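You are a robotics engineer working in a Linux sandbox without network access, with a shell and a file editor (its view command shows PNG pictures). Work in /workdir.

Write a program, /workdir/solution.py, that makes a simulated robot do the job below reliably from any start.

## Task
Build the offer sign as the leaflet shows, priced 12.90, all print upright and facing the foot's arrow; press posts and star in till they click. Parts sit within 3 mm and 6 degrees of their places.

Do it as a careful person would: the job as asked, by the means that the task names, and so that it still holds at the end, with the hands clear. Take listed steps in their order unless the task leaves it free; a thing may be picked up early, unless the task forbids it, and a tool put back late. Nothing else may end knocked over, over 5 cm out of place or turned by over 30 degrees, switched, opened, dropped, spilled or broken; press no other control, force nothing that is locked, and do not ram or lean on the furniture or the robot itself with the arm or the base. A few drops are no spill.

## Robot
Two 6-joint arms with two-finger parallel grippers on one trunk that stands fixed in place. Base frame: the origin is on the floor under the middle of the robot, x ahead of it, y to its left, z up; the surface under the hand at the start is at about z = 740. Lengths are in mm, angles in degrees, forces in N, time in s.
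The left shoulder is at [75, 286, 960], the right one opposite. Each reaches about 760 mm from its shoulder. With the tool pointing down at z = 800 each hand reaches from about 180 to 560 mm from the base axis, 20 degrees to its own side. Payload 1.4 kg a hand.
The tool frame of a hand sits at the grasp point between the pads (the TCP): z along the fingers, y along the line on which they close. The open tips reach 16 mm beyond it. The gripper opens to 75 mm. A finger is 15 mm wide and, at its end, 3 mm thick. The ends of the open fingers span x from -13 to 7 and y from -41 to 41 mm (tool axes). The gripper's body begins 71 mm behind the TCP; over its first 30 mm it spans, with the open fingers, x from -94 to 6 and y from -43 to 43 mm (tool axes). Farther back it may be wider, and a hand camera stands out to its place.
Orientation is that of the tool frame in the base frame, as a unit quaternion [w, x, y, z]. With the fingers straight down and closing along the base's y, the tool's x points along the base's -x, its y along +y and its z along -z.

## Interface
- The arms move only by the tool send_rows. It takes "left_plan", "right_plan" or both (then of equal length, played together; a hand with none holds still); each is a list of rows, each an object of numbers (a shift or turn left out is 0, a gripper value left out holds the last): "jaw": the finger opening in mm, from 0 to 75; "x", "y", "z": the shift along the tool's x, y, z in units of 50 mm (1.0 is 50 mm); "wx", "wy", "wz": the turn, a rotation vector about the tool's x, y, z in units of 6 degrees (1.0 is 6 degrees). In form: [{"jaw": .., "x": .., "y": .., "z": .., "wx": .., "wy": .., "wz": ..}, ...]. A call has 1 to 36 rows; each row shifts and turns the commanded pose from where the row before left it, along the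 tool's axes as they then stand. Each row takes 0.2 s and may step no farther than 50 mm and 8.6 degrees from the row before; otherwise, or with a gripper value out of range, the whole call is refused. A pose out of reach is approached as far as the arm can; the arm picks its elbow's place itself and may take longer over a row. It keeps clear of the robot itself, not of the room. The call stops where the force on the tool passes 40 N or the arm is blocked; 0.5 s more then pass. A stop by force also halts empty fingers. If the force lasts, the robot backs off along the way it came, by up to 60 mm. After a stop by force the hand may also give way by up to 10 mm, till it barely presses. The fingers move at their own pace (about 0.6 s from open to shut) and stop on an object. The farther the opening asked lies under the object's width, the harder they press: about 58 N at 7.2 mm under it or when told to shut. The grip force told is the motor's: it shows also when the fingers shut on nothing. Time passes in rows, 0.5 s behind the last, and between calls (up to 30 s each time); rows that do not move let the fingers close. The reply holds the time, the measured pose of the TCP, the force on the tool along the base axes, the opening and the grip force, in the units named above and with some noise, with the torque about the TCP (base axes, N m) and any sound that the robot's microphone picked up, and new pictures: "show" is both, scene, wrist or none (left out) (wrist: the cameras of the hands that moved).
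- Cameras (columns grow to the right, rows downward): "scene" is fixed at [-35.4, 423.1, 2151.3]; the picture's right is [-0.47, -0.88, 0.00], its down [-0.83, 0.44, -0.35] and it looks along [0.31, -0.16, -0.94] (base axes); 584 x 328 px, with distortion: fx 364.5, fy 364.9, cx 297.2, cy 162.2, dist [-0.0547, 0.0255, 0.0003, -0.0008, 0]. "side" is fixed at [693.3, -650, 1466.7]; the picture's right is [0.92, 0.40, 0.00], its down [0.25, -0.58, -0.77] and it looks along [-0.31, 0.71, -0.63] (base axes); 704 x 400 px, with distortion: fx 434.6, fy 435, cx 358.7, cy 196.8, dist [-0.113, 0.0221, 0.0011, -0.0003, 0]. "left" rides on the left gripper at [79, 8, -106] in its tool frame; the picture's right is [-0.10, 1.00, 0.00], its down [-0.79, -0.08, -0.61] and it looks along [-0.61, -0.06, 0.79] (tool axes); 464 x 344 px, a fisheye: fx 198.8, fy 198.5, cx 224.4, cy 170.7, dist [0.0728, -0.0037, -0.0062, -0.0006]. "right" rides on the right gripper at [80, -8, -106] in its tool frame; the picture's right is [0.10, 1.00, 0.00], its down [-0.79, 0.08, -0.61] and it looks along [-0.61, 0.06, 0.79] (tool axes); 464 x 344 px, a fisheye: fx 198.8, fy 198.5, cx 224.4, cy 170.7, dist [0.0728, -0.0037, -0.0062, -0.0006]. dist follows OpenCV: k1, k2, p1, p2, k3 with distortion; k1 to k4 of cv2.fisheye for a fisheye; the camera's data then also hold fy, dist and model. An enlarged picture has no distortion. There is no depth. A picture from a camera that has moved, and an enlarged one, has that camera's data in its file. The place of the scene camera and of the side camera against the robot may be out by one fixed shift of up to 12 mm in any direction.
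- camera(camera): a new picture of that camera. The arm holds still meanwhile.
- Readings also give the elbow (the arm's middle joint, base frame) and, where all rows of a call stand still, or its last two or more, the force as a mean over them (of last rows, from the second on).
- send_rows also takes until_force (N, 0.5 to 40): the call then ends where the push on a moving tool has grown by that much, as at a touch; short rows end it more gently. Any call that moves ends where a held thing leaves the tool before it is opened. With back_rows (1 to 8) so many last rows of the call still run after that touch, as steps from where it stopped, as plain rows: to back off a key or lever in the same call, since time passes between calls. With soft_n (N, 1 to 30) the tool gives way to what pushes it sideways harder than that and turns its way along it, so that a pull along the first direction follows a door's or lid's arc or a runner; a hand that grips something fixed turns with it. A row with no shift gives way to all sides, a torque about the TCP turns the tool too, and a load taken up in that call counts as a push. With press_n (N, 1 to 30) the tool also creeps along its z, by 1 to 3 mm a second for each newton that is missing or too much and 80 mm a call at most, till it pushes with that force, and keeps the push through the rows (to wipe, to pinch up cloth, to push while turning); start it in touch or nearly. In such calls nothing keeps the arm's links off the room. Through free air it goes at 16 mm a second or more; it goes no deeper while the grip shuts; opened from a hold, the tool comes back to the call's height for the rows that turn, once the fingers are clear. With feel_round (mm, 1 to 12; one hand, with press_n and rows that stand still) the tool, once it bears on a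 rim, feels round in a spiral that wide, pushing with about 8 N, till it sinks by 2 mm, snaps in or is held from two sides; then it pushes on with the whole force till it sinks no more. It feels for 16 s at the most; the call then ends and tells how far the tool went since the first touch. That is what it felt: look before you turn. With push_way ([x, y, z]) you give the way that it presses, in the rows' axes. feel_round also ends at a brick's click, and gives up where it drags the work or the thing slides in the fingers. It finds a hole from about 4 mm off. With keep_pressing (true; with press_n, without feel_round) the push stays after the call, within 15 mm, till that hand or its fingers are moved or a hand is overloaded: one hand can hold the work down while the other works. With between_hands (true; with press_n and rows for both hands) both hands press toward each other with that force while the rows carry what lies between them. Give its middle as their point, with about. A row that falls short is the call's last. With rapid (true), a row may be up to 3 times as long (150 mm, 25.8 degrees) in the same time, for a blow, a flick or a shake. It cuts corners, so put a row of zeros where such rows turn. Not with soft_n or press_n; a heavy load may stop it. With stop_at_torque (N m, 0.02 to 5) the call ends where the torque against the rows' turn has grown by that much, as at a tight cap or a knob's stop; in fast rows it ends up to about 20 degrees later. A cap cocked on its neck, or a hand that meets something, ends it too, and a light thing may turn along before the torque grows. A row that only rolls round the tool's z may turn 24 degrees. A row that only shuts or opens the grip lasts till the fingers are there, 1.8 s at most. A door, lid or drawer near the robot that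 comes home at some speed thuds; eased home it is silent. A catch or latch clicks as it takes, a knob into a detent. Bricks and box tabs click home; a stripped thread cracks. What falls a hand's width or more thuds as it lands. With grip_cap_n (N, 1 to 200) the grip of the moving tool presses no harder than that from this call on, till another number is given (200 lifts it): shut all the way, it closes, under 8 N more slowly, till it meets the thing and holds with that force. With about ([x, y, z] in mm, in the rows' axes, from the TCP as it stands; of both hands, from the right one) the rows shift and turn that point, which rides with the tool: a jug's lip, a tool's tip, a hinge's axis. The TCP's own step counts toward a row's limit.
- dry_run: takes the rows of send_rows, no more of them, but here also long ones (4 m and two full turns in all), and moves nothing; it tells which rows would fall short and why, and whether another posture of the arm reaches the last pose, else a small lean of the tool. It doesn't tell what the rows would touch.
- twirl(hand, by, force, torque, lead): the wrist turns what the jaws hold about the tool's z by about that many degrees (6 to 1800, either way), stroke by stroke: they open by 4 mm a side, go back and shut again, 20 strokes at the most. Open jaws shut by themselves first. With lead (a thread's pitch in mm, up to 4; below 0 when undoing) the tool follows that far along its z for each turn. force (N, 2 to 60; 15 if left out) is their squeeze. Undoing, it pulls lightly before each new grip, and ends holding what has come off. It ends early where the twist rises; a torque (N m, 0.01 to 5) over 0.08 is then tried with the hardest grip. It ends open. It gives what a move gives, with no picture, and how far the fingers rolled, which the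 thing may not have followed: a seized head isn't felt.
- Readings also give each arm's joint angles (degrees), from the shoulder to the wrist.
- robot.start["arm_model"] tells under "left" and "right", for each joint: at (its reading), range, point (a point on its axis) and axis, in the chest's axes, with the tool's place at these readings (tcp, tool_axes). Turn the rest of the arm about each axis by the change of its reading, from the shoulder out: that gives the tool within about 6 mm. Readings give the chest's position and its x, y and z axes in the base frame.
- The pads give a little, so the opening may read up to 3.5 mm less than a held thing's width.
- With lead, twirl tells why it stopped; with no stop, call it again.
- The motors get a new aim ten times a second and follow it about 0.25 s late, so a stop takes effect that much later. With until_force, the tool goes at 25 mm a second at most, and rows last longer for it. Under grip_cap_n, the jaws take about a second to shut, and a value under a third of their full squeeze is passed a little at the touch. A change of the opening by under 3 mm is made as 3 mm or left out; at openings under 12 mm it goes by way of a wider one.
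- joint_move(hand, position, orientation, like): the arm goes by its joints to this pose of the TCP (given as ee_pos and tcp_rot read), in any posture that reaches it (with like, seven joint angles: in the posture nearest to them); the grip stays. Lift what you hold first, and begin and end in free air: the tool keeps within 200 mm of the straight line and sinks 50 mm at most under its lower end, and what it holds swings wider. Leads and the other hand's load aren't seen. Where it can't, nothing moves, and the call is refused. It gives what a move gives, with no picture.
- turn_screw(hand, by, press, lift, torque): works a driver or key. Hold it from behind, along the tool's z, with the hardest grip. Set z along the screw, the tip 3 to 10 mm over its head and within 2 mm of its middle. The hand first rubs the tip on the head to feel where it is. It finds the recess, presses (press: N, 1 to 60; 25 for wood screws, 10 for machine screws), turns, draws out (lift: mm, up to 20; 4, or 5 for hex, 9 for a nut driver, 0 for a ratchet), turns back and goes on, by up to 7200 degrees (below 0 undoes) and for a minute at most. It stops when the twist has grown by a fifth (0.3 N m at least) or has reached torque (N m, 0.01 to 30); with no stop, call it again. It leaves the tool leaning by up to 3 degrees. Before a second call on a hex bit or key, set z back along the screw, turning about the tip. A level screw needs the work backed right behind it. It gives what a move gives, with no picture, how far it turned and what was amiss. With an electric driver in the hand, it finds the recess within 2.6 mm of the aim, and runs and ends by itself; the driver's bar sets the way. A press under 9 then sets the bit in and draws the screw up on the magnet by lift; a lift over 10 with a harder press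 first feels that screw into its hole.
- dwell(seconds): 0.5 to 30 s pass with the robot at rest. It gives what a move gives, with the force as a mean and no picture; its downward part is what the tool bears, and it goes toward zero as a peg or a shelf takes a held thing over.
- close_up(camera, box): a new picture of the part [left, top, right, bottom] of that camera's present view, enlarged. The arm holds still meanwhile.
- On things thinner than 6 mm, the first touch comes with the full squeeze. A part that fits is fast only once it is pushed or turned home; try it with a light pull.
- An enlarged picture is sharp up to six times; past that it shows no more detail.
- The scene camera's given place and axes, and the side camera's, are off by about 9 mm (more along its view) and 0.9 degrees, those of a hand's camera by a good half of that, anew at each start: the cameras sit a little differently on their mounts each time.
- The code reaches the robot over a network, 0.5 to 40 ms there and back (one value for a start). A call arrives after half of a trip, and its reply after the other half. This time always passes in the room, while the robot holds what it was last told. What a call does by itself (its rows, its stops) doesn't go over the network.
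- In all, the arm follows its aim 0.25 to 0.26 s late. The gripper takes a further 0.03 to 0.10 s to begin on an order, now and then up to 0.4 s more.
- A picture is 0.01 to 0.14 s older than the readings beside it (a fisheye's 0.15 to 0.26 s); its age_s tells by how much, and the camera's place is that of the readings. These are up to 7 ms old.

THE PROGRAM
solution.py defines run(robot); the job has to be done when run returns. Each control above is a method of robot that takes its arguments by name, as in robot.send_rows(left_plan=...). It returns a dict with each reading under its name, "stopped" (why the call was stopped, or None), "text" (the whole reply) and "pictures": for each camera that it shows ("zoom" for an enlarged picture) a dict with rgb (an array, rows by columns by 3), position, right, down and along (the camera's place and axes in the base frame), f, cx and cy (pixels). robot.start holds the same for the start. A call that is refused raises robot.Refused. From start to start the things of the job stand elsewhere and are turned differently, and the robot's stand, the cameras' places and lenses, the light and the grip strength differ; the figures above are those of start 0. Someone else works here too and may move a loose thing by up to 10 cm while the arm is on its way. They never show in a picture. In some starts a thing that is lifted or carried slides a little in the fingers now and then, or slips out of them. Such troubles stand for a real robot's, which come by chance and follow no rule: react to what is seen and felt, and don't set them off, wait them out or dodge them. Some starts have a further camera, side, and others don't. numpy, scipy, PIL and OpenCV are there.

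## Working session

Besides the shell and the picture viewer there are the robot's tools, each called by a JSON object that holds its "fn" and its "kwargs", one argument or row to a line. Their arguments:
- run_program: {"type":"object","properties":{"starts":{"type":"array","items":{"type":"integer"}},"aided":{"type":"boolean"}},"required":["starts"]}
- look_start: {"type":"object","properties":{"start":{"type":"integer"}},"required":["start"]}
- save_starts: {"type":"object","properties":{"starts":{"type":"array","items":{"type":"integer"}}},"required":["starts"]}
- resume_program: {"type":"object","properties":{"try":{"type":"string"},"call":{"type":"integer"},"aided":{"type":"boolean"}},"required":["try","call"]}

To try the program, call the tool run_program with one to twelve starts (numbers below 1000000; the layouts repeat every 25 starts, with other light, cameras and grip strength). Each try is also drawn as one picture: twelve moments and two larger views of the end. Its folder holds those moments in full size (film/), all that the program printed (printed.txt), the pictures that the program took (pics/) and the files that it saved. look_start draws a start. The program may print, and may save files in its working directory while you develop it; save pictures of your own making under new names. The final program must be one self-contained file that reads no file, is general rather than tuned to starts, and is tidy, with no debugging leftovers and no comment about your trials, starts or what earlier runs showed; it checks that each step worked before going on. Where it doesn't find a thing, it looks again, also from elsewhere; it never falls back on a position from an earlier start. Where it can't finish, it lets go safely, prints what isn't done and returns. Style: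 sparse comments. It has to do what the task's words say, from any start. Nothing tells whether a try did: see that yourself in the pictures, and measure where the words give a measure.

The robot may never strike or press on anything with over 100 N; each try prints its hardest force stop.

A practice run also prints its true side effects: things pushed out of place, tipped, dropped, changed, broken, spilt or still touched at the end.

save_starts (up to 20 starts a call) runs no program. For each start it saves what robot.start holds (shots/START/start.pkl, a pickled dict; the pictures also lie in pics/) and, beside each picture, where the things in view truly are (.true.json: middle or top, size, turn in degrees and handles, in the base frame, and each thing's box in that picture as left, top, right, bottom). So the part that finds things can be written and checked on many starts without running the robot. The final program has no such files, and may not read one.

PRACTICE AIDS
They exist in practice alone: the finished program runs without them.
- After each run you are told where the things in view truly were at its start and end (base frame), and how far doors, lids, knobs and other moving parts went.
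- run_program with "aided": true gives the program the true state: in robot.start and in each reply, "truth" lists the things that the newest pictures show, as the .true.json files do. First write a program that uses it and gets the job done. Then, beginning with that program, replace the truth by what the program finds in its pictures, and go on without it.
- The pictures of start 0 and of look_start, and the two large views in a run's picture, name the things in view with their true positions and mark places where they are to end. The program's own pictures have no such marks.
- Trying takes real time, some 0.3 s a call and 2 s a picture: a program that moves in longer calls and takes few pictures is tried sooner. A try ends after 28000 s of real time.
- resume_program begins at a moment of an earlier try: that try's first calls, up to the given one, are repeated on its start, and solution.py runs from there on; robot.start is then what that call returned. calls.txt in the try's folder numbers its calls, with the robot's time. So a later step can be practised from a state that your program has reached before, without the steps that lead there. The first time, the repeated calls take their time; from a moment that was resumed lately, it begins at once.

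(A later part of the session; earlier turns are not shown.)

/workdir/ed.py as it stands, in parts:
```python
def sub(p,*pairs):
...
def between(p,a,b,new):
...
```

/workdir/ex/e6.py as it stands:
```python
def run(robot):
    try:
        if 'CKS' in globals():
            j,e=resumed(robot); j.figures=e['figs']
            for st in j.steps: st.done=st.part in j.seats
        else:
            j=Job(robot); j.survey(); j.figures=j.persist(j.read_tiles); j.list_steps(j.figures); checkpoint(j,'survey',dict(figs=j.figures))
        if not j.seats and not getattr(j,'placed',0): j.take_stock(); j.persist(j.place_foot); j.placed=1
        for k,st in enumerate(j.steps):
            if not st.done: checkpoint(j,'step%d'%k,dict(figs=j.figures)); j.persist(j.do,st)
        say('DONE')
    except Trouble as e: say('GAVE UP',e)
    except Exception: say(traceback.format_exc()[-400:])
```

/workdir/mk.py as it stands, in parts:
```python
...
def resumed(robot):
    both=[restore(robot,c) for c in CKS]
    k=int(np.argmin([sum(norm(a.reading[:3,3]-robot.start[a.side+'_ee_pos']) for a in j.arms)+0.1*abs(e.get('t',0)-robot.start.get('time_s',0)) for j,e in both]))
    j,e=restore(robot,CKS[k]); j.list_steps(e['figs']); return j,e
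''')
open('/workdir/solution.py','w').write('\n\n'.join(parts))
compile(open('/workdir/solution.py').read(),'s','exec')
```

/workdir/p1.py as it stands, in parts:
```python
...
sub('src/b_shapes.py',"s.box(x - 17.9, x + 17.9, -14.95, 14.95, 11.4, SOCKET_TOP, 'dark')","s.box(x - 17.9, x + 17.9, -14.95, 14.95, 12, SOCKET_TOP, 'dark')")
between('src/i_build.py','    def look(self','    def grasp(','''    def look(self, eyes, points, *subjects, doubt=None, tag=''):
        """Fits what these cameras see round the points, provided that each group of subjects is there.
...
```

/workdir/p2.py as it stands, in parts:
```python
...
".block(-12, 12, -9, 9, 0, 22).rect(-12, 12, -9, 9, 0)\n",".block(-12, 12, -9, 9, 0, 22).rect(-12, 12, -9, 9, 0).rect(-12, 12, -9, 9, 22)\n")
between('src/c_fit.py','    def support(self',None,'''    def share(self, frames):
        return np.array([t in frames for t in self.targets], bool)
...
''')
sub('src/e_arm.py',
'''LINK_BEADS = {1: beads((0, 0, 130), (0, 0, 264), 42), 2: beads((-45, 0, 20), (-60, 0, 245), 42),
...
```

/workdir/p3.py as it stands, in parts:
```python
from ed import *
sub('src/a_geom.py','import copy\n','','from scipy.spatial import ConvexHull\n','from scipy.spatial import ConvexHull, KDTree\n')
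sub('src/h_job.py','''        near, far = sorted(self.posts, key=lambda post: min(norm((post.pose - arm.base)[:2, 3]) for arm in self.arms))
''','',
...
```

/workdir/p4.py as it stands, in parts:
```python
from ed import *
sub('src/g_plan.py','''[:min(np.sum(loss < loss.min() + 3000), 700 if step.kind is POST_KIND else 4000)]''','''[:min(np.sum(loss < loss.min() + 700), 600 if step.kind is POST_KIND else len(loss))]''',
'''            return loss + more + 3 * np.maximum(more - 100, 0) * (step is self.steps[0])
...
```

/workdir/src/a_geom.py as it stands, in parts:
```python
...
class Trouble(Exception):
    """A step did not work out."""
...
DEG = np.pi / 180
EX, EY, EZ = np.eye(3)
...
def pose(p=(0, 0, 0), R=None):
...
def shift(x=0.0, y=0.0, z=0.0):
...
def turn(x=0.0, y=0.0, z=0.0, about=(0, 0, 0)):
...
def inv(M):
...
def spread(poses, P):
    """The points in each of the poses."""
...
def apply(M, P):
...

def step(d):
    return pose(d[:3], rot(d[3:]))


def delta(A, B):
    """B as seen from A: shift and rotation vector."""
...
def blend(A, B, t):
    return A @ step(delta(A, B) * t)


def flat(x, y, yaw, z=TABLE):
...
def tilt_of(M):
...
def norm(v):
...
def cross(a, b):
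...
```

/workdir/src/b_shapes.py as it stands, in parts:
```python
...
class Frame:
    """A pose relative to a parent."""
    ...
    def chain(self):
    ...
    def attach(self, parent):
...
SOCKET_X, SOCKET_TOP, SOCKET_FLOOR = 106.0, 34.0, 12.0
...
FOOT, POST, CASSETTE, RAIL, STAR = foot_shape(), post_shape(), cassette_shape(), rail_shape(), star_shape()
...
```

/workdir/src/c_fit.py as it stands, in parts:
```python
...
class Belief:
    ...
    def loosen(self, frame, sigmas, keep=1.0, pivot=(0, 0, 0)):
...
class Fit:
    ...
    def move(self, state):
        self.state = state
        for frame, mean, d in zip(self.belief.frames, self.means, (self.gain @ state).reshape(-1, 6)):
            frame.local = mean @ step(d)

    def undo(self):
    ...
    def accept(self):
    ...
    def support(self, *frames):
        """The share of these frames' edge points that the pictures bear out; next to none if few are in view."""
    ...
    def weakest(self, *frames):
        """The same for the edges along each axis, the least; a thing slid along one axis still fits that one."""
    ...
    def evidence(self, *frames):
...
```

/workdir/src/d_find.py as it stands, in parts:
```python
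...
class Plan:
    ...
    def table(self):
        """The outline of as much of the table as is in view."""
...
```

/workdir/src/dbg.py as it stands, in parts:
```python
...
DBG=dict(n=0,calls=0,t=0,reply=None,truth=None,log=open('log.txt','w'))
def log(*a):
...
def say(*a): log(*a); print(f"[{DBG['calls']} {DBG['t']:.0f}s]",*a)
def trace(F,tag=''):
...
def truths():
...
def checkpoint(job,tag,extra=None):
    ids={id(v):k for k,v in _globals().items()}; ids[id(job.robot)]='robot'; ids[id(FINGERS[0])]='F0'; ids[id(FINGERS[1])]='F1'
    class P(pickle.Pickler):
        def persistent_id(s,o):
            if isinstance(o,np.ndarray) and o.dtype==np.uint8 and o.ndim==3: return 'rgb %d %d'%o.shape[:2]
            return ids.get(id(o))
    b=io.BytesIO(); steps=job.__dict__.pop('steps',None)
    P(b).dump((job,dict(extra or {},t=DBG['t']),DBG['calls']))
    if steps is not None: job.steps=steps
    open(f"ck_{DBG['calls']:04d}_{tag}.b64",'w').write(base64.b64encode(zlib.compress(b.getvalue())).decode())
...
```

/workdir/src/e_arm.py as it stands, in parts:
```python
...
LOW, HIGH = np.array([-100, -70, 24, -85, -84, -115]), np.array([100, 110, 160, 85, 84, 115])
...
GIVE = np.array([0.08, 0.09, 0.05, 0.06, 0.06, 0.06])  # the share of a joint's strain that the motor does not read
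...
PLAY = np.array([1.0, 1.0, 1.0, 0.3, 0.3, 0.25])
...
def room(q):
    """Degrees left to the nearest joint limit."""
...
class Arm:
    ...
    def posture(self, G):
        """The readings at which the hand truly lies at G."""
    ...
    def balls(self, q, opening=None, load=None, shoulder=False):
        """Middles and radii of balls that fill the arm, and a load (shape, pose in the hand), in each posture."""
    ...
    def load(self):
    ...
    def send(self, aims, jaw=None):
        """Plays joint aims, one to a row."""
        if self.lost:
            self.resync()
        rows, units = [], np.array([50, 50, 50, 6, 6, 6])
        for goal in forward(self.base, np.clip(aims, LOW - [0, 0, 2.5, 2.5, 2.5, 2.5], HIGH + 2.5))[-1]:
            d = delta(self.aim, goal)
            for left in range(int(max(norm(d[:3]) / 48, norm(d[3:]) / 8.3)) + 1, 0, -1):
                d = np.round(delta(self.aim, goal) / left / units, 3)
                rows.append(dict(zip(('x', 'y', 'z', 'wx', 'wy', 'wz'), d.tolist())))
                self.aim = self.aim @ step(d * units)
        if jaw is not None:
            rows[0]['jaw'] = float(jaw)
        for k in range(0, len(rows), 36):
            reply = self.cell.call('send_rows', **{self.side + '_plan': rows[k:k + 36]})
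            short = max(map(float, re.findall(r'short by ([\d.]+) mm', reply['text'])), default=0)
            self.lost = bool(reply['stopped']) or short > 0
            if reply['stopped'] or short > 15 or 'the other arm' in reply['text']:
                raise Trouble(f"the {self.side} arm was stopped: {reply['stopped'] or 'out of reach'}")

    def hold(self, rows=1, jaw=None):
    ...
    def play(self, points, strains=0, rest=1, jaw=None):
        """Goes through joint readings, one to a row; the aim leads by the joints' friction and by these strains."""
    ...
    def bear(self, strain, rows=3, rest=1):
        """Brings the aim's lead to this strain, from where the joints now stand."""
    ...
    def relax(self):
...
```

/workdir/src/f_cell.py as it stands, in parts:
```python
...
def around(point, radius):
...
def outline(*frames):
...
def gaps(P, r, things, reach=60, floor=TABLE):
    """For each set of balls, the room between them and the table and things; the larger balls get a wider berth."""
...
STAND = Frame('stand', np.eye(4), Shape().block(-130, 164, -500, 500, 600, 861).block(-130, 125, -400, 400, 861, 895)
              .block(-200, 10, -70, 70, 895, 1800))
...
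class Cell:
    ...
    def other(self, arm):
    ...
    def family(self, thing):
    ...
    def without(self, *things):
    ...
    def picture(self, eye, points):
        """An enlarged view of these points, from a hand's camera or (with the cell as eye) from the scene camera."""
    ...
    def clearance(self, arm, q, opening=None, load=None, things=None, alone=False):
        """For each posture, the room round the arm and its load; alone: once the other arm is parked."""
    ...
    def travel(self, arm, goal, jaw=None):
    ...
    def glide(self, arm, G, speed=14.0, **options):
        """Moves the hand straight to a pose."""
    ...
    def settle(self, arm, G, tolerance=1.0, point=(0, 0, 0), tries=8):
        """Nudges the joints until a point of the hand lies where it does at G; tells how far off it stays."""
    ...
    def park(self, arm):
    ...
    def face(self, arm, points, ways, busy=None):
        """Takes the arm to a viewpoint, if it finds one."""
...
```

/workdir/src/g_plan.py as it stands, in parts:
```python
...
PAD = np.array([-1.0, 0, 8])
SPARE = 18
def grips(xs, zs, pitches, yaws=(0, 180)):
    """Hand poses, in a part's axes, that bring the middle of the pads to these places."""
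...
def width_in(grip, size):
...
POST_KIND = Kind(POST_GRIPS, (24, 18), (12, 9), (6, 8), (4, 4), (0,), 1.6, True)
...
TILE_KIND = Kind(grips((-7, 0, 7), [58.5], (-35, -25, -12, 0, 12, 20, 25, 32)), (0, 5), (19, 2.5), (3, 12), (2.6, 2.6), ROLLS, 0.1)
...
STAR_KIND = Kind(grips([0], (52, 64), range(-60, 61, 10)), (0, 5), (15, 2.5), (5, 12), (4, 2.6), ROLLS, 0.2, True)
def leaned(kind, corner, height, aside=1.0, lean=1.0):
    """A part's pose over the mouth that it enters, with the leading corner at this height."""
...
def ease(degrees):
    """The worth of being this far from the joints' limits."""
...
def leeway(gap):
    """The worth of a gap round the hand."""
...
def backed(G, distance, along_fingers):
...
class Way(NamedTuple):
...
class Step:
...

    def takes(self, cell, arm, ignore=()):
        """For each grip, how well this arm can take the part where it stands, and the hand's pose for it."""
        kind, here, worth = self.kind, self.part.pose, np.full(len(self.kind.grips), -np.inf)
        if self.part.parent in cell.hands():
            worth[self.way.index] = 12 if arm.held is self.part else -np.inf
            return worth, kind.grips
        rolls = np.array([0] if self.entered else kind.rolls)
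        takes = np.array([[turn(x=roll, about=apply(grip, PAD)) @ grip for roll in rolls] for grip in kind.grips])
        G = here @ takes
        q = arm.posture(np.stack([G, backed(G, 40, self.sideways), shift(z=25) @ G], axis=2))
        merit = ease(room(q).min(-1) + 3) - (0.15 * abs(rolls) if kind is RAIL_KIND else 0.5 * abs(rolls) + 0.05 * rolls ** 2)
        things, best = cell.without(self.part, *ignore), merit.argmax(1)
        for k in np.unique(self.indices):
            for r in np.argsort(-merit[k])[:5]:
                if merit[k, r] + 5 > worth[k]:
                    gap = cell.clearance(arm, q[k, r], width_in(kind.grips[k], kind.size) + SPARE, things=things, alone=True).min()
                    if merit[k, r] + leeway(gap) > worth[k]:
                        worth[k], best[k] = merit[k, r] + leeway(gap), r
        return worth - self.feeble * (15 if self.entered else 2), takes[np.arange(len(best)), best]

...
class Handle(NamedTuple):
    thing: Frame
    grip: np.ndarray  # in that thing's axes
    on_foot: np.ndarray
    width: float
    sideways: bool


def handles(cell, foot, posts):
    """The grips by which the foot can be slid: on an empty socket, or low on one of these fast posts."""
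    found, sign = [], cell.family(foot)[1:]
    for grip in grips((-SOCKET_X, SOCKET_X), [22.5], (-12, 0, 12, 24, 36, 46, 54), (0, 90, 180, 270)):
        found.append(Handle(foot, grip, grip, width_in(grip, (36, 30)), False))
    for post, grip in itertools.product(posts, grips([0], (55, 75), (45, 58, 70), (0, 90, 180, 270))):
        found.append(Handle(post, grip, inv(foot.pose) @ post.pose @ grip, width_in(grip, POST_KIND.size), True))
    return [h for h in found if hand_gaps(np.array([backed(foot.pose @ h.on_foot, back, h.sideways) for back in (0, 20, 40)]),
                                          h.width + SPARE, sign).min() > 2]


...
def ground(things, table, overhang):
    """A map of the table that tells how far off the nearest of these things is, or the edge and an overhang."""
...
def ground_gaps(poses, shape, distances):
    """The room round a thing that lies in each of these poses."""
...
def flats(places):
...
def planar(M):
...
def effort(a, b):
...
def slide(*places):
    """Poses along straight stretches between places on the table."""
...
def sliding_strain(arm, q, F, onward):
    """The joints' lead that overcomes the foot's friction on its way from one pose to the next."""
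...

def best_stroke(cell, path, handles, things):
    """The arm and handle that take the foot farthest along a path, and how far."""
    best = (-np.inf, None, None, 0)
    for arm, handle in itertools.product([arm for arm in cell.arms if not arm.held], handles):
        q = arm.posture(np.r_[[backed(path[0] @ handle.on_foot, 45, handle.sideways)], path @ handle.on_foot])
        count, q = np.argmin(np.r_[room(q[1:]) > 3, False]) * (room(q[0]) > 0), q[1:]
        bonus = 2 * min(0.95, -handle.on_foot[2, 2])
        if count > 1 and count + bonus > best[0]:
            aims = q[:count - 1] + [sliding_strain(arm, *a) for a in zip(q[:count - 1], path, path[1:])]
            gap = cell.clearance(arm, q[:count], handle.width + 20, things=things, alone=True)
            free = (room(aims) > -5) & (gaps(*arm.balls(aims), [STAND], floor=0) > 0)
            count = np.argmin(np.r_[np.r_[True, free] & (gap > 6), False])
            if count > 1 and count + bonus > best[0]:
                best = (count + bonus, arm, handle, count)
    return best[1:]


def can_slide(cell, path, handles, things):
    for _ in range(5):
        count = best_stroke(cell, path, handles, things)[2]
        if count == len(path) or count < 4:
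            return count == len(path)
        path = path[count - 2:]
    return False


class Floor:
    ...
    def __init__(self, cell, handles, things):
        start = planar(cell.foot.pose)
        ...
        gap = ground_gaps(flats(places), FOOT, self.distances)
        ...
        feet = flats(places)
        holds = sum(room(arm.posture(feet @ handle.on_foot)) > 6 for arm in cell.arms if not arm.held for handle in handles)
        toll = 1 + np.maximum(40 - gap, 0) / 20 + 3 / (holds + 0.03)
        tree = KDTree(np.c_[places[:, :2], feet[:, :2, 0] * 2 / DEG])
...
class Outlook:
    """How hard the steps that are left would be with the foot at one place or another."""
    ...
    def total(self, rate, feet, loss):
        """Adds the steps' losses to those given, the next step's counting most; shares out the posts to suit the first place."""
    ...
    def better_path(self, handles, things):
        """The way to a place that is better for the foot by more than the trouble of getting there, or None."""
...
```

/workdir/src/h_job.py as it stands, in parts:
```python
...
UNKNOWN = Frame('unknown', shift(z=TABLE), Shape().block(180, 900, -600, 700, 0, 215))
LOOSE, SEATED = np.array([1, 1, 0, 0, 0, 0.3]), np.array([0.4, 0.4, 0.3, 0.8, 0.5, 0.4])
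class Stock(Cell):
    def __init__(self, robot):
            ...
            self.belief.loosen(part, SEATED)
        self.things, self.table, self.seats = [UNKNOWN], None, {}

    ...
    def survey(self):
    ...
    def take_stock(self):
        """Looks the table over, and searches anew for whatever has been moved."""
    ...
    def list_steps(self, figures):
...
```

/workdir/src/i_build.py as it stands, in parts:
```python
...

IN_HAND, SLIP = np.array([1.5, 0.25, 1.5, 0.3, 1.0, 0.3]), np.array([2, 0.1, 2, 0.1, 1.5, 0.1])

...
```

```bash
cd /workdir && cat > p5.py <<'E'
from ed import *
sub('src/g_plan.py','''    width: float
    sideways: bool
''','''    width: float
    sideways: bool
    worth: float
''',
'''    for grip in grips((-SOCKET_X, SOCKET_X), [22.5], (-12, 0, 12, 24, 36, 46, 54), (0, 90, 180, 270)):
        found.append(Handle(foot, grip, grip, width_in(grip, (36, 30)), False))
''','''    for grip, roll in itertools.product(grips((-SOCKET_X, SOCKET_X), [22.5], (-12, 0, 12, 24, 35, 45, 53), (0, 90, 180, 270)), (0, -9, 9)):
        rolled = turn(*roll * cross(grip[:3, 1], EZ), about=apply(grip, PAD)) @ grip
        found.append(Handle(foot, rolled, rolled, width_in(grip, (36, 30)), False, 0.2 if roll else 1 + 0.1 * min(0.95, -grip[2, 2])))
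''',
'''width_in(grip, POST_KIND.size), True))''','''width_in(grip, POST_KIND.size), True, 0.6))''')
between('src/g_plan.py','def best_stroke(','def can_slide(','''def best_stroke(cell, path, handles, things):
    """The arm and handle that take the foot farthest along a path, and how far."""
    best = (0, None, None, 0)
    for arm, handle in itertools.product([arm for arm in cell.arms if not arm.held], handles):
        q = arm.posture(np.r_[[backed(path[0] @ handle.on_foot, 40, handle.sideways)], path @ handle.on_foot])
        count, q = np.argmin(np.r_[room(q[1:]) > np.minimum(np.arange(len(path)), 3), False]) * (room(q[0]) > -4), q[1:]
        if count > 1 and count * handle.worth > best[0]:
            aims = q[:count - 1] + [sliding_strain(arm, *a) for a in zip(q[:count - 1], path, path[1:])]
            gap = cell.clearance(arm, q[:count], handle.width + 20, things=things, alone=True)
            free = (room(aims) > -5) & (gaps(*arm.balls(aims), [STAND], floor=0) > 0)
            count = np.argmin(np.r_[np.r_[True, free] & (gap > 6), False])
            if count > 1 and count * handle.worth > best[0]:
                best = (count * handle.worth, arm, handle, count)
    return best[1:]


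''')
sub('src/g_plan.py','''        holds = sum(room(arm.posture(feet @ handle.on_foot)) > 6 for arm in cell.arms if not arm.held for handle in handles)
''','''        holds = sum(room(arm.posture(feet @ h.on_foot)) > 6 for arm in cell.arms if not arm.held for h in handles if h.worth > 0.5)
''','3 / (holds + 0.03)','3 / (holds + 0.1)')
between('src/i_build.py','IN_HAND, SLIP',None,'''IN_HAND, SLIP = np.array([1.5, 0.25, 1.5, 0.3, 1.0, 0.3]), np.array([2.5, 0.1, 2.5, 0.1, 2, 0.1])


class Job(Stock):
    def look(self, eyes, points, *subjects, guesses=(), doubt=None, tag=''):
        """Fits what these cameras see round the points, provided that each group of subjects is there.

        guesses: other places to try for the first subject; doubt: makes it less sure if it is not found at once."""
        jobs, thing = [(self.picture(eye, points), self.things) for eye in eyes], subjects[0][0]
        before = thing.local
        for tries in (500, 2500):
            trials = []
            for thing.local in (before, *guesses):
                fit = self.fit(jobs, tries)
                lost = [group[0] for group in subjects if fit.support(*group) < 0.25 or fit.weakest(*group) < 0.12]
                if not lost:
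                    trials.append((fit.evidence(thing) - 0.3 * fit.state @ fit.state - 3 * (len(trials) > 0), fit, fit.state))
                if not guesses: trace(fit, tag)
                fit.undo()
            if trials:
                _, fit, state = max(trials, key=lambda trial: trial[0])
                fit.move(state)
                if guesses: trace(fit, tag); log('    guesses', np.array([t[0] for t in trials]))
                return fit.accept()
            thing.local = before
            if guesses: trace(fit, tag + '_lost')
            for arm in eyes:
                self.belief.loosen(arm.hand, 2 * PLAY)
            if doubt:
                doubt()
        raise Trouble(f'the {lost[0].name} is not where it was')

    def shake(self, step, sigmas, keep=1.0):
        """Allows for a part's play between the pads."""
        grip = step.way.grip
        self.belief.loosen(step.part, np.abs(np.kron(np.eye(2), grip[:3, :3])) @ sigmas, keep, apply(grip, PAD))

    def check_grip(self, step, eyes, points, *subjects, tag=''):
        """Looks how a part sits in the hand, as it may have slid."""
        part, arm = step.part, step.way.arm
        if arm.opening < 2:
            raise Trouble(f'the {part.name} has slipped out')
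        over = np.concatenate(part.shape.corners)[:, 2].max() - apply(inv(part.local), (0, 0, 16))[2]
        guesses = [part.local @ shift(z=-slid) for slid in np.arange(8, min(over, 45), 8)]
        self.shake(step, SLIP)
        self.look(eyes, np.r_[points, outline(part), outline(part) - 20 * EZ], [part], *subjects, guesses=guesses,
                  doubt=lambda: self.shake(step, 3 * SLIP), tag=tag)
        log('in hand', delta(inv(step.way.grip), part.local))

    def grasp(self, arm, thing, grip, width, sideways=False):
        """Shuts the hand on a thing, at a pose given in the thing's axes."""
        def goal(back=0):
            return backed(thing.pose @ grip, back, sideways)

        self.park(self.other(arm))
        self.travel(arm, np.clip(arm.posture(goal(40)), LOW, HIGH), jaw=width + SPARE)
        self.look([arm], around(apply(goal(), PAD), 110), self.family(thing.chain()[-1]), tag='near')
        self.glide(arm, goal(24), rest=3)
        self.look([arm], around(apply(goal(), PAD), 50), [thing], tag='close')
        self.settle(arm, goal(24), 2.5, PAD, 3)
        self.glide(arm, goal(), 6, free=False)
        self.settle(arm, goal(), 1.2, PAD, 3)
        log('grasp miss', delta(goal(), arm.hand.pose))
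        arm.hold(3, jaw=0)
        log('shut', arm.opening, delta(goal(), arm.hand.pose))
        if abs(arm.opening - width + 0.7) > 2:
            raise Trouble(f'the {thing.name} is not between the fingers')

    def release(self, arm, extra=12, sideways=False, back=40):
        arm.weight = 0.0
        arm.relax()
        G = arm.hand.pose
        if arm.held:
            arm.held.attach(None)
            arm.held = None
        arm.hold(3, jaw=min(arm.opening + extra, 75))
        self.settle(arm, G, 3, PAD, 2)
        self.glide(arm, backed(G, back, sideways), 8, free=False, rest=2)

    def leave(self, arm, sideways=False):
        """Lets go of a thing that lies on the table."""
        thing, pivot = arm.held, apply(inv(arm.held.local), PAD)
        try:
            self.release(arm, SPARE, sideways)
        finally:
            if thing.parent is None:
                thing.local = flat(*planar(thing.pose))
                self.belief.loosen(thing, (5, 5, 0, 0, 0, 3), 0, pivot)
        self.glide(arm, shift(z=40) @ arm.hand.pose, rest=3)
        self.look([arm], outline(*self.family(thing)), self.family(thing), tag='left')
        log(thing.name, 'at', planar(thing.pose), truths().get('sign foot', [{}])[0].get('centre'))

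    def drag(self, arm, handle, path):
        """Slides the foot along a path."""
        foot = self.foot
        self.grasp(arm, handle.thing, handle.grip, handle.width, handle.sideways)
        foot.attach(arm.hand)
        arm.held = foot
        for attempt in range(3):
            path = path if attempt == 0 else slide(planar(foot.pose), planar(path[-1]))
            q = arm.posture(path @ inv(foot.local))
            strains = np.array([sliding_strain(arm, *a) for a in zip(q, path, path[1:])])
            arm.bear(0.7 * strains[0], 4, 0)
            arm.play(q[1:], (1 + GIVE) * strains, 2)
            arm.relax()
            log('drag', planar(foot.pose), planar(path[-1]), 'tilt %.1f z %.1f' % (tilt_of(foot.pose), foot.pose[2, 3]), arm.force)
            if effort(planar(foot.pose), planar(path[-1])) < 8:
                break
        self.leave(arm, handle.sideways)

    def place_foot(self):
        """Slides the foot to where the steps that are left can be done."""
        foot = self.foot
        loose = [self.rail] * (self.rail.parent is None)
        things = self.without(*self.family(foot), *loose)
        for _ in range(7):
            holds = handles(self, foot, [step.part for step in self.steps[:2] if step.clicked])
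            outlook = Outlook(self, loose)
            path = outlook.better_path(holds, things)
            log('foot goal', None if path is None else planar(path[-1]))
            if loose:
                self.clear_way(foot.pose[None] if path is None else path)
            if path is None:
                break
            arm, handle, count = best_stroke(self, path, holds, things + loose)
            if arm is None:
                raise Trouble('the foot is out of reach')
            log('stroke', arm.side, count, len(path), handle.thing.name, 'w%.2f' % handle.worth)
            self.drag(arm, handle, path[:count])
        outlook = Outlook(self, [])
        outlook.total(outlook.exact, foot.pose[None], np.zeros(1))

    def clear_way(self, path):
        """Lays the rail aside if it is in the way of the foot or of the work round it."""
        rail, step = self.rail, self.steps[-2]
        swept, last = ([Frame('foot', M, FOOT) for M in poses] for poses in (path[::-2], path[-1:]))
        distances = np.minimum(ground(swept, self.table, 99), ground(last, self.table, 99) - 20)
        if ground_gaps(rail.pose, RAIL, distances) > 12:
            return
        places = flats(np.array(list(itertools.product(range(220, 700, 20), range(-500, 560, 20), range(0, 360, 20)))))
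        gap = ground_gaps(places, RAIL, np.minimum(distances - 5, ground(self.without(rail), self.table, 0)))
        places, gap = places[gap > 15], gap[gap > 15]
        options = []
        for arm in [arm for arm in self.arms if not arm.held]:
            taking, takes = step.takes(self, arm)
            for k in np.argsort(-taking)[:3]:
                q = arm.posture(np.stack([places @ takes[k], shift(z=40) @ places @ takes[k]], axis=1))
                merit = taking[k] + ease(room(q).min(1)) + np.minimum(gap, 60) / 8 - 0.2 * np.arccos(-takes[k][2, 2]) / DEG
                merit -= np.abs(q[:, 0] - arm.posture(rail.pose @ takes[k])).sum(1) / 100
                for i in np.argsort(-merit)[:20]:
                    space = self.clearance(arm, q[i], 40, things=self.without(rail), alone=True).min()
                    options.append(Way(merit[i] + leeway(space / 2), arm, k, takes[k], takes[k], places[i], None, 0))
        step.way = way = max(options, key=lambda way: way.merit, default=None)
        if way is None or not np.isfinite(way.merit):
            raise Trouble('there is no room to lay the rail aside')
        log('rail to', planar(way.seat), way.arm.side, way.merit)
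        self.pick(step)
        self.travel(way.arm, way.arm.posture(shift(z=25) @ way.seat @ inv(rail.local)))
        self.check_grip(step, [way.arm], outline(rail), tag='aside')
        self.glide(way.arm, shift(z=-3) @ way.seat @ inv(rail.local), 6, free=False)
        self.leave(way.arm)

    def pick(self, step):
        part, (_, arm, _, take, grip, *_) = step.part, step.way
        self.grasp(arm, part, take, width_in(grip, step.kind.size), step.sideways)
        top, off = part.pose[2, 3] + 45, delta(take, inv(part.pose) @ arm.hand.pose) * [1, 0, 1, 0, 1, 0]
        part.parent, part.local, arm.held = arm.hand, inv(grip @ nudge(off)), part
        self.shake(step, IN_HAND, keep=0)
        if step.entered:
            return
        arm.weight, upright = step.kind.weight, arm.hand.pose
        arm.bear(0, 2, 0)
        rise = 45
        for _ in range(3):
            self.glide(arm, shift(z=rise) @ upright, 6, free=False, rest=3)
            log('lifted', arm.opening)
            self.check_grip(step, [arm], outline(part), tag='held')
            if part.pose[2, 3] > top - 9:
                return
            rise += top - part.pose[2, 3]
        raise Trouble(f'the {part.name} does not come up')

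    def choose(self, step):
        offers = {arm: step.takes(self, arm) for arm in self.arms}
        way = step.best(self, self.foot.pose, offers, self.without(step.part, *self.family(self.foot)))
        if way:
            p = apply(way.grip, PAD)
            log("==", step.part.name, way.arm.side, 'm%.0f x%.0f z%.0f yaw%.0f p%.0f r%.0f s%.0f' % (way.merit, p[0], p[2], np.degrees(np.arctan2(-way.grip[0, 1], way.grip[1, 1])), np.degrees(np.arccos(-way.grip[2, 2])), norm(delta(way.take, way.grip)[3:]), way.short), way.corner)
        return way

    def host(self, step):
        """What a part goes into, and its seat in that thing's axes."""
        host = self.cassette if step.kind is TILE_KIND else self.rail if step.kind is STAR_KIND else self.foot
        return host, inv(self.seats.get(host, np.eye(4))) @ step.way.seat

    def mouth(self, step):
        """The part's pose as its end is level with the mouth that it enters."""
        host, seat = self.host(step)
        return host.pose @ seat @ shift(z=step.depth)

    def over(self, step, height, aside=1.0, lean=1.0, twist=0.0, x=0.0):
        """The hand's pose that holds the part over its mouth."""
        swing = shift(x) @ turn(z=twist, about=step.corner())
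        return self.mouth(step) @ swing @ leaned(step.kind, step.way.corner, height, aside, lean) @ inv(step.part.local)

    def tip(self, step):
        """How far the leading corner is beyond the two walls that it is to meet, and how deep in the mouth."""
        signs = step.way.corner
        return (apply(inv(self.mouth(step)) @ step.part.pose, step.corner()) - step.corner()) * np.r_[signs + (signs == 0), -1]

    def depth(self, step):
        return -delta(self.mouth(step), step.part.pose)[2]

    def watch(self, step):
        """Brings the other hand's camera to bear on the mouth; tells the cameras that see it and the points to look at."""
        arm, watcher = step.way.arm, self.other(step.way.arm)
        half = np.maximum(step.part.shape.boxes[0][1] * [1, 1, 0], 18) + 12
        points = apply(self.mouth(step), half * np.array(list(itertools.product((-1, 1), repeat=3))))
        busy = arm.posture(np.array([self.over(step, step.way.short - step.depth, 0, 0), self.over(step, 0)]))
        side = arm.hand.pose[:3, 1] * [1, 1, 0]
        return [arm] + [watcher] * self.face(watcher, points, [side + 0.55 * EZ, -side + 0.55 * EZ], busy), points

    def hover(self, step, eyes, points, height, tolerance):
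        """Brings the part's leading corner to a place over the mouth, by sight."""
        arm, part = step.way.arm, step.part
        for _ in range(3):
            tip = apply(part.local, step.corner())
            self.glide(arm, self.over(step, height), 5, free=False)
            miss = self.settle(arm, self.over(step, height), tolerance / 2, tip, 5)
            arm.hold(2)
            before = self.tip(step)
            self.look(eyes, np.r_[points, around(apply(arm.hand.pose, tip), 10)], [part], doubt=lambda: self.shake(step, 2 * SLIP), tag='mouth')
            off = apply(arm.hand.pose, tip) - apply(self.over(step, height), tip)
            log('hover', height, 'miss %.1f' % miss, 'seen', self.tip(step) - before, 'at', self.tip(step), 'hand', delta(inv(step.way.grip), part.local))
            if norm(off[:2]) < tolerance:
                break

    def guide(self, step, *stages):
        """Leads the part through stages: rows, height, share of the way aside and of the lean, twist, pull to each wall, push down."""
        arm, M = step.way.arm, self.mouth(step)
        rows = np.concatenate([np.linspace(a[1:], b[1:], b[0] + 1)[1:] for a, b in zip(stages, stages[1:])])
        G = np.array([self.over(step, *row[:4]) for row in rows])
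        q, tip = arm.posture(G), spread(G @ step.part.local, step.corner()[None] * rows[-1, 2])[:, 0]
        forces = np.c_[rows[:, 4:6] * step.way.corner, -rows[:, 6]] @ M[:3, :3].T
        arm.play(q, arm.strain(forces, tip, q=q))
        log('  guide', *['%g' % v for v in stages[-1][1:]], self.tip(step), delta(M, step.part.pose)[3:])
        return self.tip(step)

    def enter(self, step):
        """Sets the leading corner into the mouth, draws it to the walls and stands the part up; tells if it went in."""
        above = (0, 6, 1, 1, 0, 0, 0, 0)
        if not step.kind.lean[1]:
            tip = self.guide(step, above, (6, -5, 1, 1, 0, 0, 0, 0), (5, -5, 0, 1, 0, 0.8, 0, 0), (8, -8, 0, 0, 0, 0.8, 0, 1))
            return self.depth(step) > 4.5 and np.abs(tip[:2]).max() < 5
        stage, pull = (2, -3, 1, 1, 0, 0, 0, 1.5), np.array([1.0, 1.0])
        tip = self.guide(step, above, (6, -3, 1, 1, 0, 0, 0, 0), stage)
        for _ in range(3):
            if tip[2] < -3 or tip[:2].max() > 4 or np.any(tip[:2] < -4 - np.array(step.kind.aside)):
                return False
            lightly, firmly = (5, -2, 0, 1, 0, *pull, 0.3), (3, -6, 0, 1, 0, *pull, 2)
            tip, stage = self.guide(step, stage, lightly, firmly), firmly
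            if tip[2] > 3:
                break
            pull += 0.8 * (tip[:2] < 0)
        if np.abs(tip[:2]).max() > 4.5:
            return False
        tip = self.guide(step, stage, (8, -7, 0, 0, 0, 0.8, 0.8, 2.5))
        for twist in (2, -2):
            if tip[2] < 5:
                tip = self.guide(step, *[(4, -8, 0, 0, t, 0.6, 0.6, 2) for t in (0, twist, 0)])
        return tip[2] > 5 and np.abs(tip[:2]).max() < 5

    def insert(self, step):
        """Carries the part to its mouth and starts it in; tells the cameras that watch."""
        arm, (x, height) = step.way.arm, step.lane[0]
        self.travel(arm, np.clip(arm.posture(self.over(step, height, x=x)), LOW - 2, HIGH + 2))
        eyes, points = self.watch(step)
        for attempt in range(4):
            self.check_grip(step, eyes, points, self.family(self.foot), tag='hover')
            if len(step.lane) > 1:
                for x, height in step.lane[attempt > 0:]:
                    self.glide(arm, self.over(step, height, x=x), 5, free=False)
                    self.settle(arm, self.over(step, height, x=x), 2, tries=3)
                self.hover(step, eyes, points, height - 4, 2)
            self.hover(step, eyes, points, 6, 1.5)
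            if self.enter(step):
                return eyes
            arm.relax()
            self.glide(arm, shift(z=20) @ arm.hand.pose, 5, free=False, rest=3)
        raise Trouble(f'the {step.part.name} does not go in')

    def lower(self, step):
        """Takes the part down as far as the hand can, and presses it till it clicks if it is to."""
        arm, short = step.way.arm, step.way.short
        start, end, clicks = -self.depth(step), short - step.depth, self.clicks
        try:
            self.guide(step, (0, start, 0, 0, 0, 0, 0, 1), (3 + int(abs(end - start) / 6), end, 0, 0, 0, 0, 0, 0.5),
                       (3, end, 0, 0, 0, 0, 0, 0 if short else 3))
            for force in (8, 13, 17, 20, 23, 26) if step.kind.clicks else ():
                strain = arm.strain(-force * EZ, step.part.pose[:3, 3])
                if self.clicks > clicks or np.abs(strain).max() > 14:
                    break
                arm.bear(strain, 3)
                log('press', force, strain, self.clicks)
        finally:
            step.clicked |= step.kind.clicks and self.clicks > clicks

    def let_go(self, step):
        part, (host, _) = step.part, self.host(step)
        step.entered, step.allowed = True, np.all(step.seats == step.way.seat, axis=(1, 2))
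        self.seats[part] = step.way.seat
        try:
            self.release(step.way.arm, 12, step.sideways, 40 if step.sideways else 25)
        finally:
            if part.parent is None:
                part.attach(host)
                self.belief.loosen(part, SEATED, keep=0)

    def seated(self, step, eyes):
        """Looks whether a part that was let go has come down on its seat."""
        part, (_, seat) = step.part, self.host(step)
        guesses = [seat @ shift(z=z) for z in np.arange(delta(seat, part.local)[2], 2, -5)] * (not step.clicked)
        part.local = seat
        self.belief.loosen(part, SEATED / 8 if step.clicked else SEATED + [0, 0, 0.7, 0, 0, 0], keep=0)
        self.look(eyes, outline(part), [part], guesses=guesses, doubt=lambda: self.belief.loosen(part, 4 * SEATED), tag='seated')
        off = delta(seat, part.local)
        log('seated', off)
        return step.clicked if step.kind.clicks else abs(off[2]) < 2 and norm(off[3:]) < 4.5

    def do(self, step):
        for _ in range(3):
            way = self.choose(step)
            if way is None or way.merit < 0:
                self.place_foot()
                way = self.choose(step)
            if way is None:
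                raise Trouble(f'no hand can bring the {step.part.name} to its seat')
            step.way = way
            if way.arm.held is not step.part:
                self.pick(step)
            eyes = self.watch(step)[0] if step.entered else self.insert(step)
            self.lower(step)
            self.let_go(step)
            step.done = self.seated(step, eyes)
            if step.done:
                return
        raise Trouble(f'the {step.part.name} does not go home')

    def retreat(self, arm):
        """Takes a hand, with the part that it may hold, out of whatever it is at."""
        arm.relax()
        step = next((step for step in self.steps if step.part is arm.held), None)
        if arm.held is self.foot:
            self.leave(arm)
        elif step and arm.opening < 2:
            raise Dropped(f'the {arm.held.name} was dropped')
        elif step and step.way.corner is not None and self.depth(step) > min(0.6 * step.depth, 30) and norm(self.tip(step)[:2]) < 6:
            self.let_go(step)
        elif not arm.held and self.clearance(arm, arm.q)[0] < 10:
            arm.hold(3, jaw=min(arm.opening + 12, 75))
        for _ in range(8):
            if self.clearance(arm, arm.q, load=arm.load(), alone=True)[0] < 15:
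                self.glide(arm, shift(z=25) @ arm.hand.pose, 8, free=False)

    def persist(self, action, *arguments):
        for attempt in range(6):
            try:
                if attempt:
                    for arm in self.arms:
                        self.retreat(arm)
                    self.take_stock()
                return action(*arguments)
            except (Trouble, self.robot.Refused) as trouble:
                say('TROUBLE', trouble)
                if attempt == 5:
                    raise


class Dropped(Exception):
    pass
''')
sub('src/g_plan.py','''    def takes(self, cell, arm, ignore=()):''','''    def corner(self):
        """The part's corner that leads the way."""
        return np.r_[self.way.corner * self.kind.end, 0]

    def takes(self, cell, arm, ignore=()):''')
sub('src/a_geom.py','def step(d):','def nudge(d):','return A @ step(delta','return A @ nudge(delta')
sub('src/c_fit.py','mean @ step(d)','mean @ nudge(d)')
sub('src/e_arm.py','self.aim @ step(d * units)','self.aim @ nudge(d * units)')
sub('src/h_job.py',"self.things, self.table, self.seats = [UNKNOWN], None, {}","self.things, self.table, self.seats, self.steps = [UNKNOWN], None, {}, []")
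sub('src/dbg.py',"b=io.BytesIO(); steps=job.__dict__.pop('steps',None)\n    P(b).dump((job,dict(extra or {},t=DBG['t']),DBG['calls']))\n    if steps is not None: job.steps=steps",
"b=io.BytesIO(); steps=job.steps; job.steps=[]\n    P(b).dump((job,dict(extra or {},t=DBG['t'],st=[{k:getattr(s,k) for k in ('part','way','entered','clicked','done','allowed')} for s in steps]),DBG['calls']))\n    job.steps=steps")
sub('mk.py',"j.list_steps(e['figs']); return j,e","j.list_steps(e['figs'])\n    for s,d in zip(j.steps,e['st']): s.__dict__.update({k:v for k,v in d.items() if k!='allowed' or len(v)==len(s.rows)})\n    return j,e")
open('ex/e6.py','w').write('''def run(robot):
    try:
        if 'CKS' in globals():
            j,e=resumed(robot); j.figures=e['figs']
        else:
            j=Job(robot); j.survey(); j.figures=j.persist(j.read_tiles); j.list_steps(j.figures); checkpoint(j,'survey',dict(figs=j.figures))
        if not getattr(j,'placed',0): j.take_stock(); j.persist(j.place_foot); j.placed=1
        for k,st in enumerate(j.steps):
            if not st.done: checkpoint(j,'step%d'%k,dict(figs=j.figures)); j.persist(j.do,st)
        for arm in j.arms: j.park(arm)
        say('DONE')
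    except Trouble as e: say('GAVE UP',e)
    except Exception: say(traceback.format_exc()[-400:])
''')
E
python3 p5.py; grep -n "step(" src/[a-f]_*.py; python3 t2.py 12 0; python3 mk.py src/dbg.py ex/e6.py
```

```text
12 [ 723. -119.  173.] -> [295.  68. -90.] L9 [('r', 39), ('l', 38)] t 4 8 post r m24 x0 z145 y-0 p30 r0 s0 | post r m24 x0 z145 y90 p30 r0 s0 | name l m16 x-40 z32 y-0 p-0 r0 s36
0 [ 600.  -85. -161.] -> [ 348.   15. -160.] L16 [('r', 37), ('l', 4)] t 3 10 post r m24 x0 z145 y90 p30 r0 s0 | post r m24 x0 z145 y180 p30 r0 s0 | name l m15 x-40 z32 y-0 p-10 r0 s30
```

```bash
cd /workdir; ls; wc -l src/* ex/e6.py; cat ex/e6.py; cat src/dbg.py; cat lg.sh mk.py
```

```text
an1.py
an2.py
an3.py
an4.py
an5.py
ck.py
dev.py
ed.py
ex
lay.py
lg.sh
meas.py
meas2.py
meas3.py
mk.py
mock.py
mont.py
p1.py
p2.py
p3.py
p4.py
p5.py
pics
plot.py
runs
shots
solution.py
src
start0
t.py
t2.py
t3.py
t4.py
t5.py
t6.py
t7.py
t8.py
t9.py
v
   115 src/a_geom.py
   169 src/b_shapes.py
   273 src/c_fit.py
   102 src/d_find.py
    61 src/dbg.py
   248 src/e_arm.py
    38 src/exp0.py
   245 src/f_cell.py
   370 src/g_plan.py
   132 src/h_job.py
   382 src/i_build.py
    42 src/kin0.py
    13 ex/e6.py
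  2190 total
def run(robot):
    try:
        if 'CKS' in globals():
            j,e=resumed(robot); j.figures=e['figs']
        else:
            j=Job(robot); j.survey(); j.figures=j.persist(j.read_tiles); j.list_steps(j.figures); checkpoint(j,'survey',dict(figs=j.figures))
        if not getattr(j,'placed',0): j.take_stock(); j.persist(j.place_foot); j.placed=1
        for k,st in enumerate(j.steps):
            if not st.done: checkpoint(j,'step%d'%k,dict(figs=j.figures)); j.persist(j.do,st)
        for arm in j.arms: j.park(arm)
        say('DONE')
    except Trouble as e: say('GAVE UP',e)
    except Exception: say(traceback.format_exc()[-400:])
# ---- development only
import pickle, time, io, base64, zlib, traceback
np.set_printoptions(precision=1,suppress=True,linewidth=200)
def overlay(view,targets,scene,scale=1.5,gap=5):
    e=Edges(view,targets,scene,[],gap)
    im=cv2.resize(view.rgb[:,:,::-1],None,fx=scale,fy=scale,interpolation=cv2.INTER_CUBIC)
    for u in e.uv: cv2.circle(im,tuple(np.rint(((u+.5)*scale-.5)*8).astype(int).tolist()),6,(255,0,255),-1,cv2.LINE_AA,3)
    return im
DBG=dict(n=0,calls=0,t=0,reply=None,truth=None,log=open('log.txt','w'))
def log(*a):
    print(f"[{DBG['calls']} {DBG['t']:.0f}s]",*a,file=DBG['log'],flush=True)
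def say(*a): log(*a); print(f"[{DBG['calls']} {DBG['t']:.0f}s]",*a)
def trace(F,tag=''):
    n=DBG['n']+1
    for v,t in F.jobs:
        DBG['n']+=1; cv2.imwrite(f"o_{DBG['n']:03d}_{tag}_{v.camera.name}.jpg",overlay(v,t,F.scene),[1,88])
    seen=[t for t in dict.fromkeys(F.targets) if F.targets.count(t)>=10]
    log(f'  fit#{n}',tag,'d%.1f'%norm(F.state),' '.join('%s %.0f/%.0f'%(t.name[:4]+t.name[4:].partition(' ')[2][:1],100*F.support(t),100*F.weakest(t)) for t in seen))
_call=Cell.call
def call(self,name,**a):
    r=_call(self,name,**a); DBG['calls']+=1; DBG['t']=r.get('time_s',DBG['t']); DBG['reply']=r
    if r.get('truth'): DBG['truth']=r['truth']
    extra=[l[:250] for l in r['text'].splitlines() if l.strip() and 'allow a turn' not in l and not l.startswith(('time_s','left_','right_','chest','picture','zoom'))] if name!='close_up' else []
    if r['stopped'] or extra: log('   !',name,r['stopped'],extra)
    return r
Cell.call=call
def truths():
    T={}
    for t in DBG['truth'] or []: T.setdefault(t['name'],[]).append(t)
    return T
def _globals():
    return {k:v for k,v in globals().items() if isinstance(v,(type,Shape,Kind,Frame)) and (not isinstance(v,type) or v.__module__==Frame.__module__)}
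def checkpoint(job,tag,extra=None):
    ids={id(v):k for k,v in _globals().items()}; ids[id(job.robot)]='robot'; ids[id(FINGERS[0])]='F0'; ids[id(FINGERS[1])]='F1'
    class P(pickle.Pickler):
        def persistent_id(s,o):
            if isinstance(o,np.ndarray) and o.dtype==np.uint8 and o.ndim==3: return 'rgb %d %d'%o.shape[:2]
            return ids.get(id(o))
    b=io.BytesIO(); steps=job.steps; job.steps=[]
    P(b).dump((job,dict(extra or {},t=DBG['t'],st=[{k:getattr(s,k) for k in ('part','way','entered','clicked','done','allowed')} for s in steps]),DBG['calls']))
    job.steps=steps
    open(f"ck_{DBG['calls']:04d}_{tag}.b64",'w').write(base64.b64encode(zlib.compress(b.getvalue())).decode())
def restore(robot,text):
    G=_globals(); G.update(robot=robot,F0=FINGERS[0],F1=FINGERS[1])
    class U(pickle.Unpickler):
        def persistent_load(s,k): return np.zeros([int(v) for v in k.split()[1:]]+[3],np.uint8) if k.startswith('rgb ') else G[k]
    job,extra,DBG['calls']=U(io.BytesIO(zlib.decompress(base64.b64decode(text)))).load()
    return job,extra

def snap(j,tag):
    eyes,points=DBG['eyes']; e=eyes[-1]
    v=j.picture(e,points); DBG['n']+=1; cv2.imwrite(f"o_{DBG['n']:03d}_{tag}_{e.side}.jpg",overlay(v,j.things,j.things+j.hands()),[1,88])

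def rectify(j,eyes,part):
    v=j.picture(eyes[-1],outline(part)); P=np.concatenate(part.shape.corners); lo,hi=P.min(0)-6,P.max(0)+6; k=7 if hi[0]<60 else 5
    sg=np.sign(apply(inv(part.pose),v.camera.pose[:3,3])[1])
    x,z=np.meshgrid(np.arange(lo[0],hi[0],1/k),np.arange(hi[2],lo[2],-1/k)); y=sg*(2.5 if hi[0]<60 else 9)
    im=sample(v.rgb,v.project(apply(part.pose,np.dstack([x,0*x+y,z])))[0])[:,:,::-1].copy()
    for e in part.shape.edges:
        if abs(e[:,1]-y).max()<.1: cv2.line(im,*[(int((p[0]-lo[0])*k),int((hi[2]-p[2])*k)) for p in e],(255,0,255),1)
    cv2.imwrite('rect_%s.png'%part.name.split()[-1],im)
#!/bin/bash
# lg.sh RUN [pattern]
grep -E "${2:-==|hover [0-9]|guide|seated \[|click|TROUBLE|!}" runs/$1/log.txt | sed 's/^\[\([0-9]*\) [0-9]*s\]/\1/; s/  */ /g; s/\[ /[/g; s/ hand \[.*//; s/\. \]/]/g' | cut -c1-${W:-140}
import sys,glob
parts=[open(f).read().rstrip('\n')+'\n' for f in sorted(glob.glob('/workdir/src/[a-z]_*.py'))]
for f in sys.argv[1:]:
    if f.endswith('.py'): parts.append(open('/workdir/'+f).read())
cks=[sorted(glob.glob('/workdir/runs/'+f.replace(':','/ck_*')+'.b64'))[-1] for f in sys.argv[1:] if not f.endswith('.py')]
if cks:
    print(cks)
    parts.append('CKS='+repr([open(c).read() for c in cks])+'''
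def resumed(robot):
    both=[restore(robot,c) for c in CKS]
    k=int(np.argmin([sum(norm(a.reading[:3,3]-robot.start[a.side+'_ee_pos']) for a in j.arms)+0.1*abs(e.get('t',0)-robot.start.get('time_s',0)) for j,e in both]))
    j,e=restore(robot,CKS[k]); j.list_steps(e['figs'])
    for s,d in zip(j.steps,e['st']): s.__dict__.update({k:v for k,v in d.items() if k!='allowed' or len(v)==len(s.rows)})
    return j,e
''')
open('/workdir/solution.py','w').write('\n\n'.join(parts))
compile(open('/workdir/solution.py').read(),'s','exec')
```

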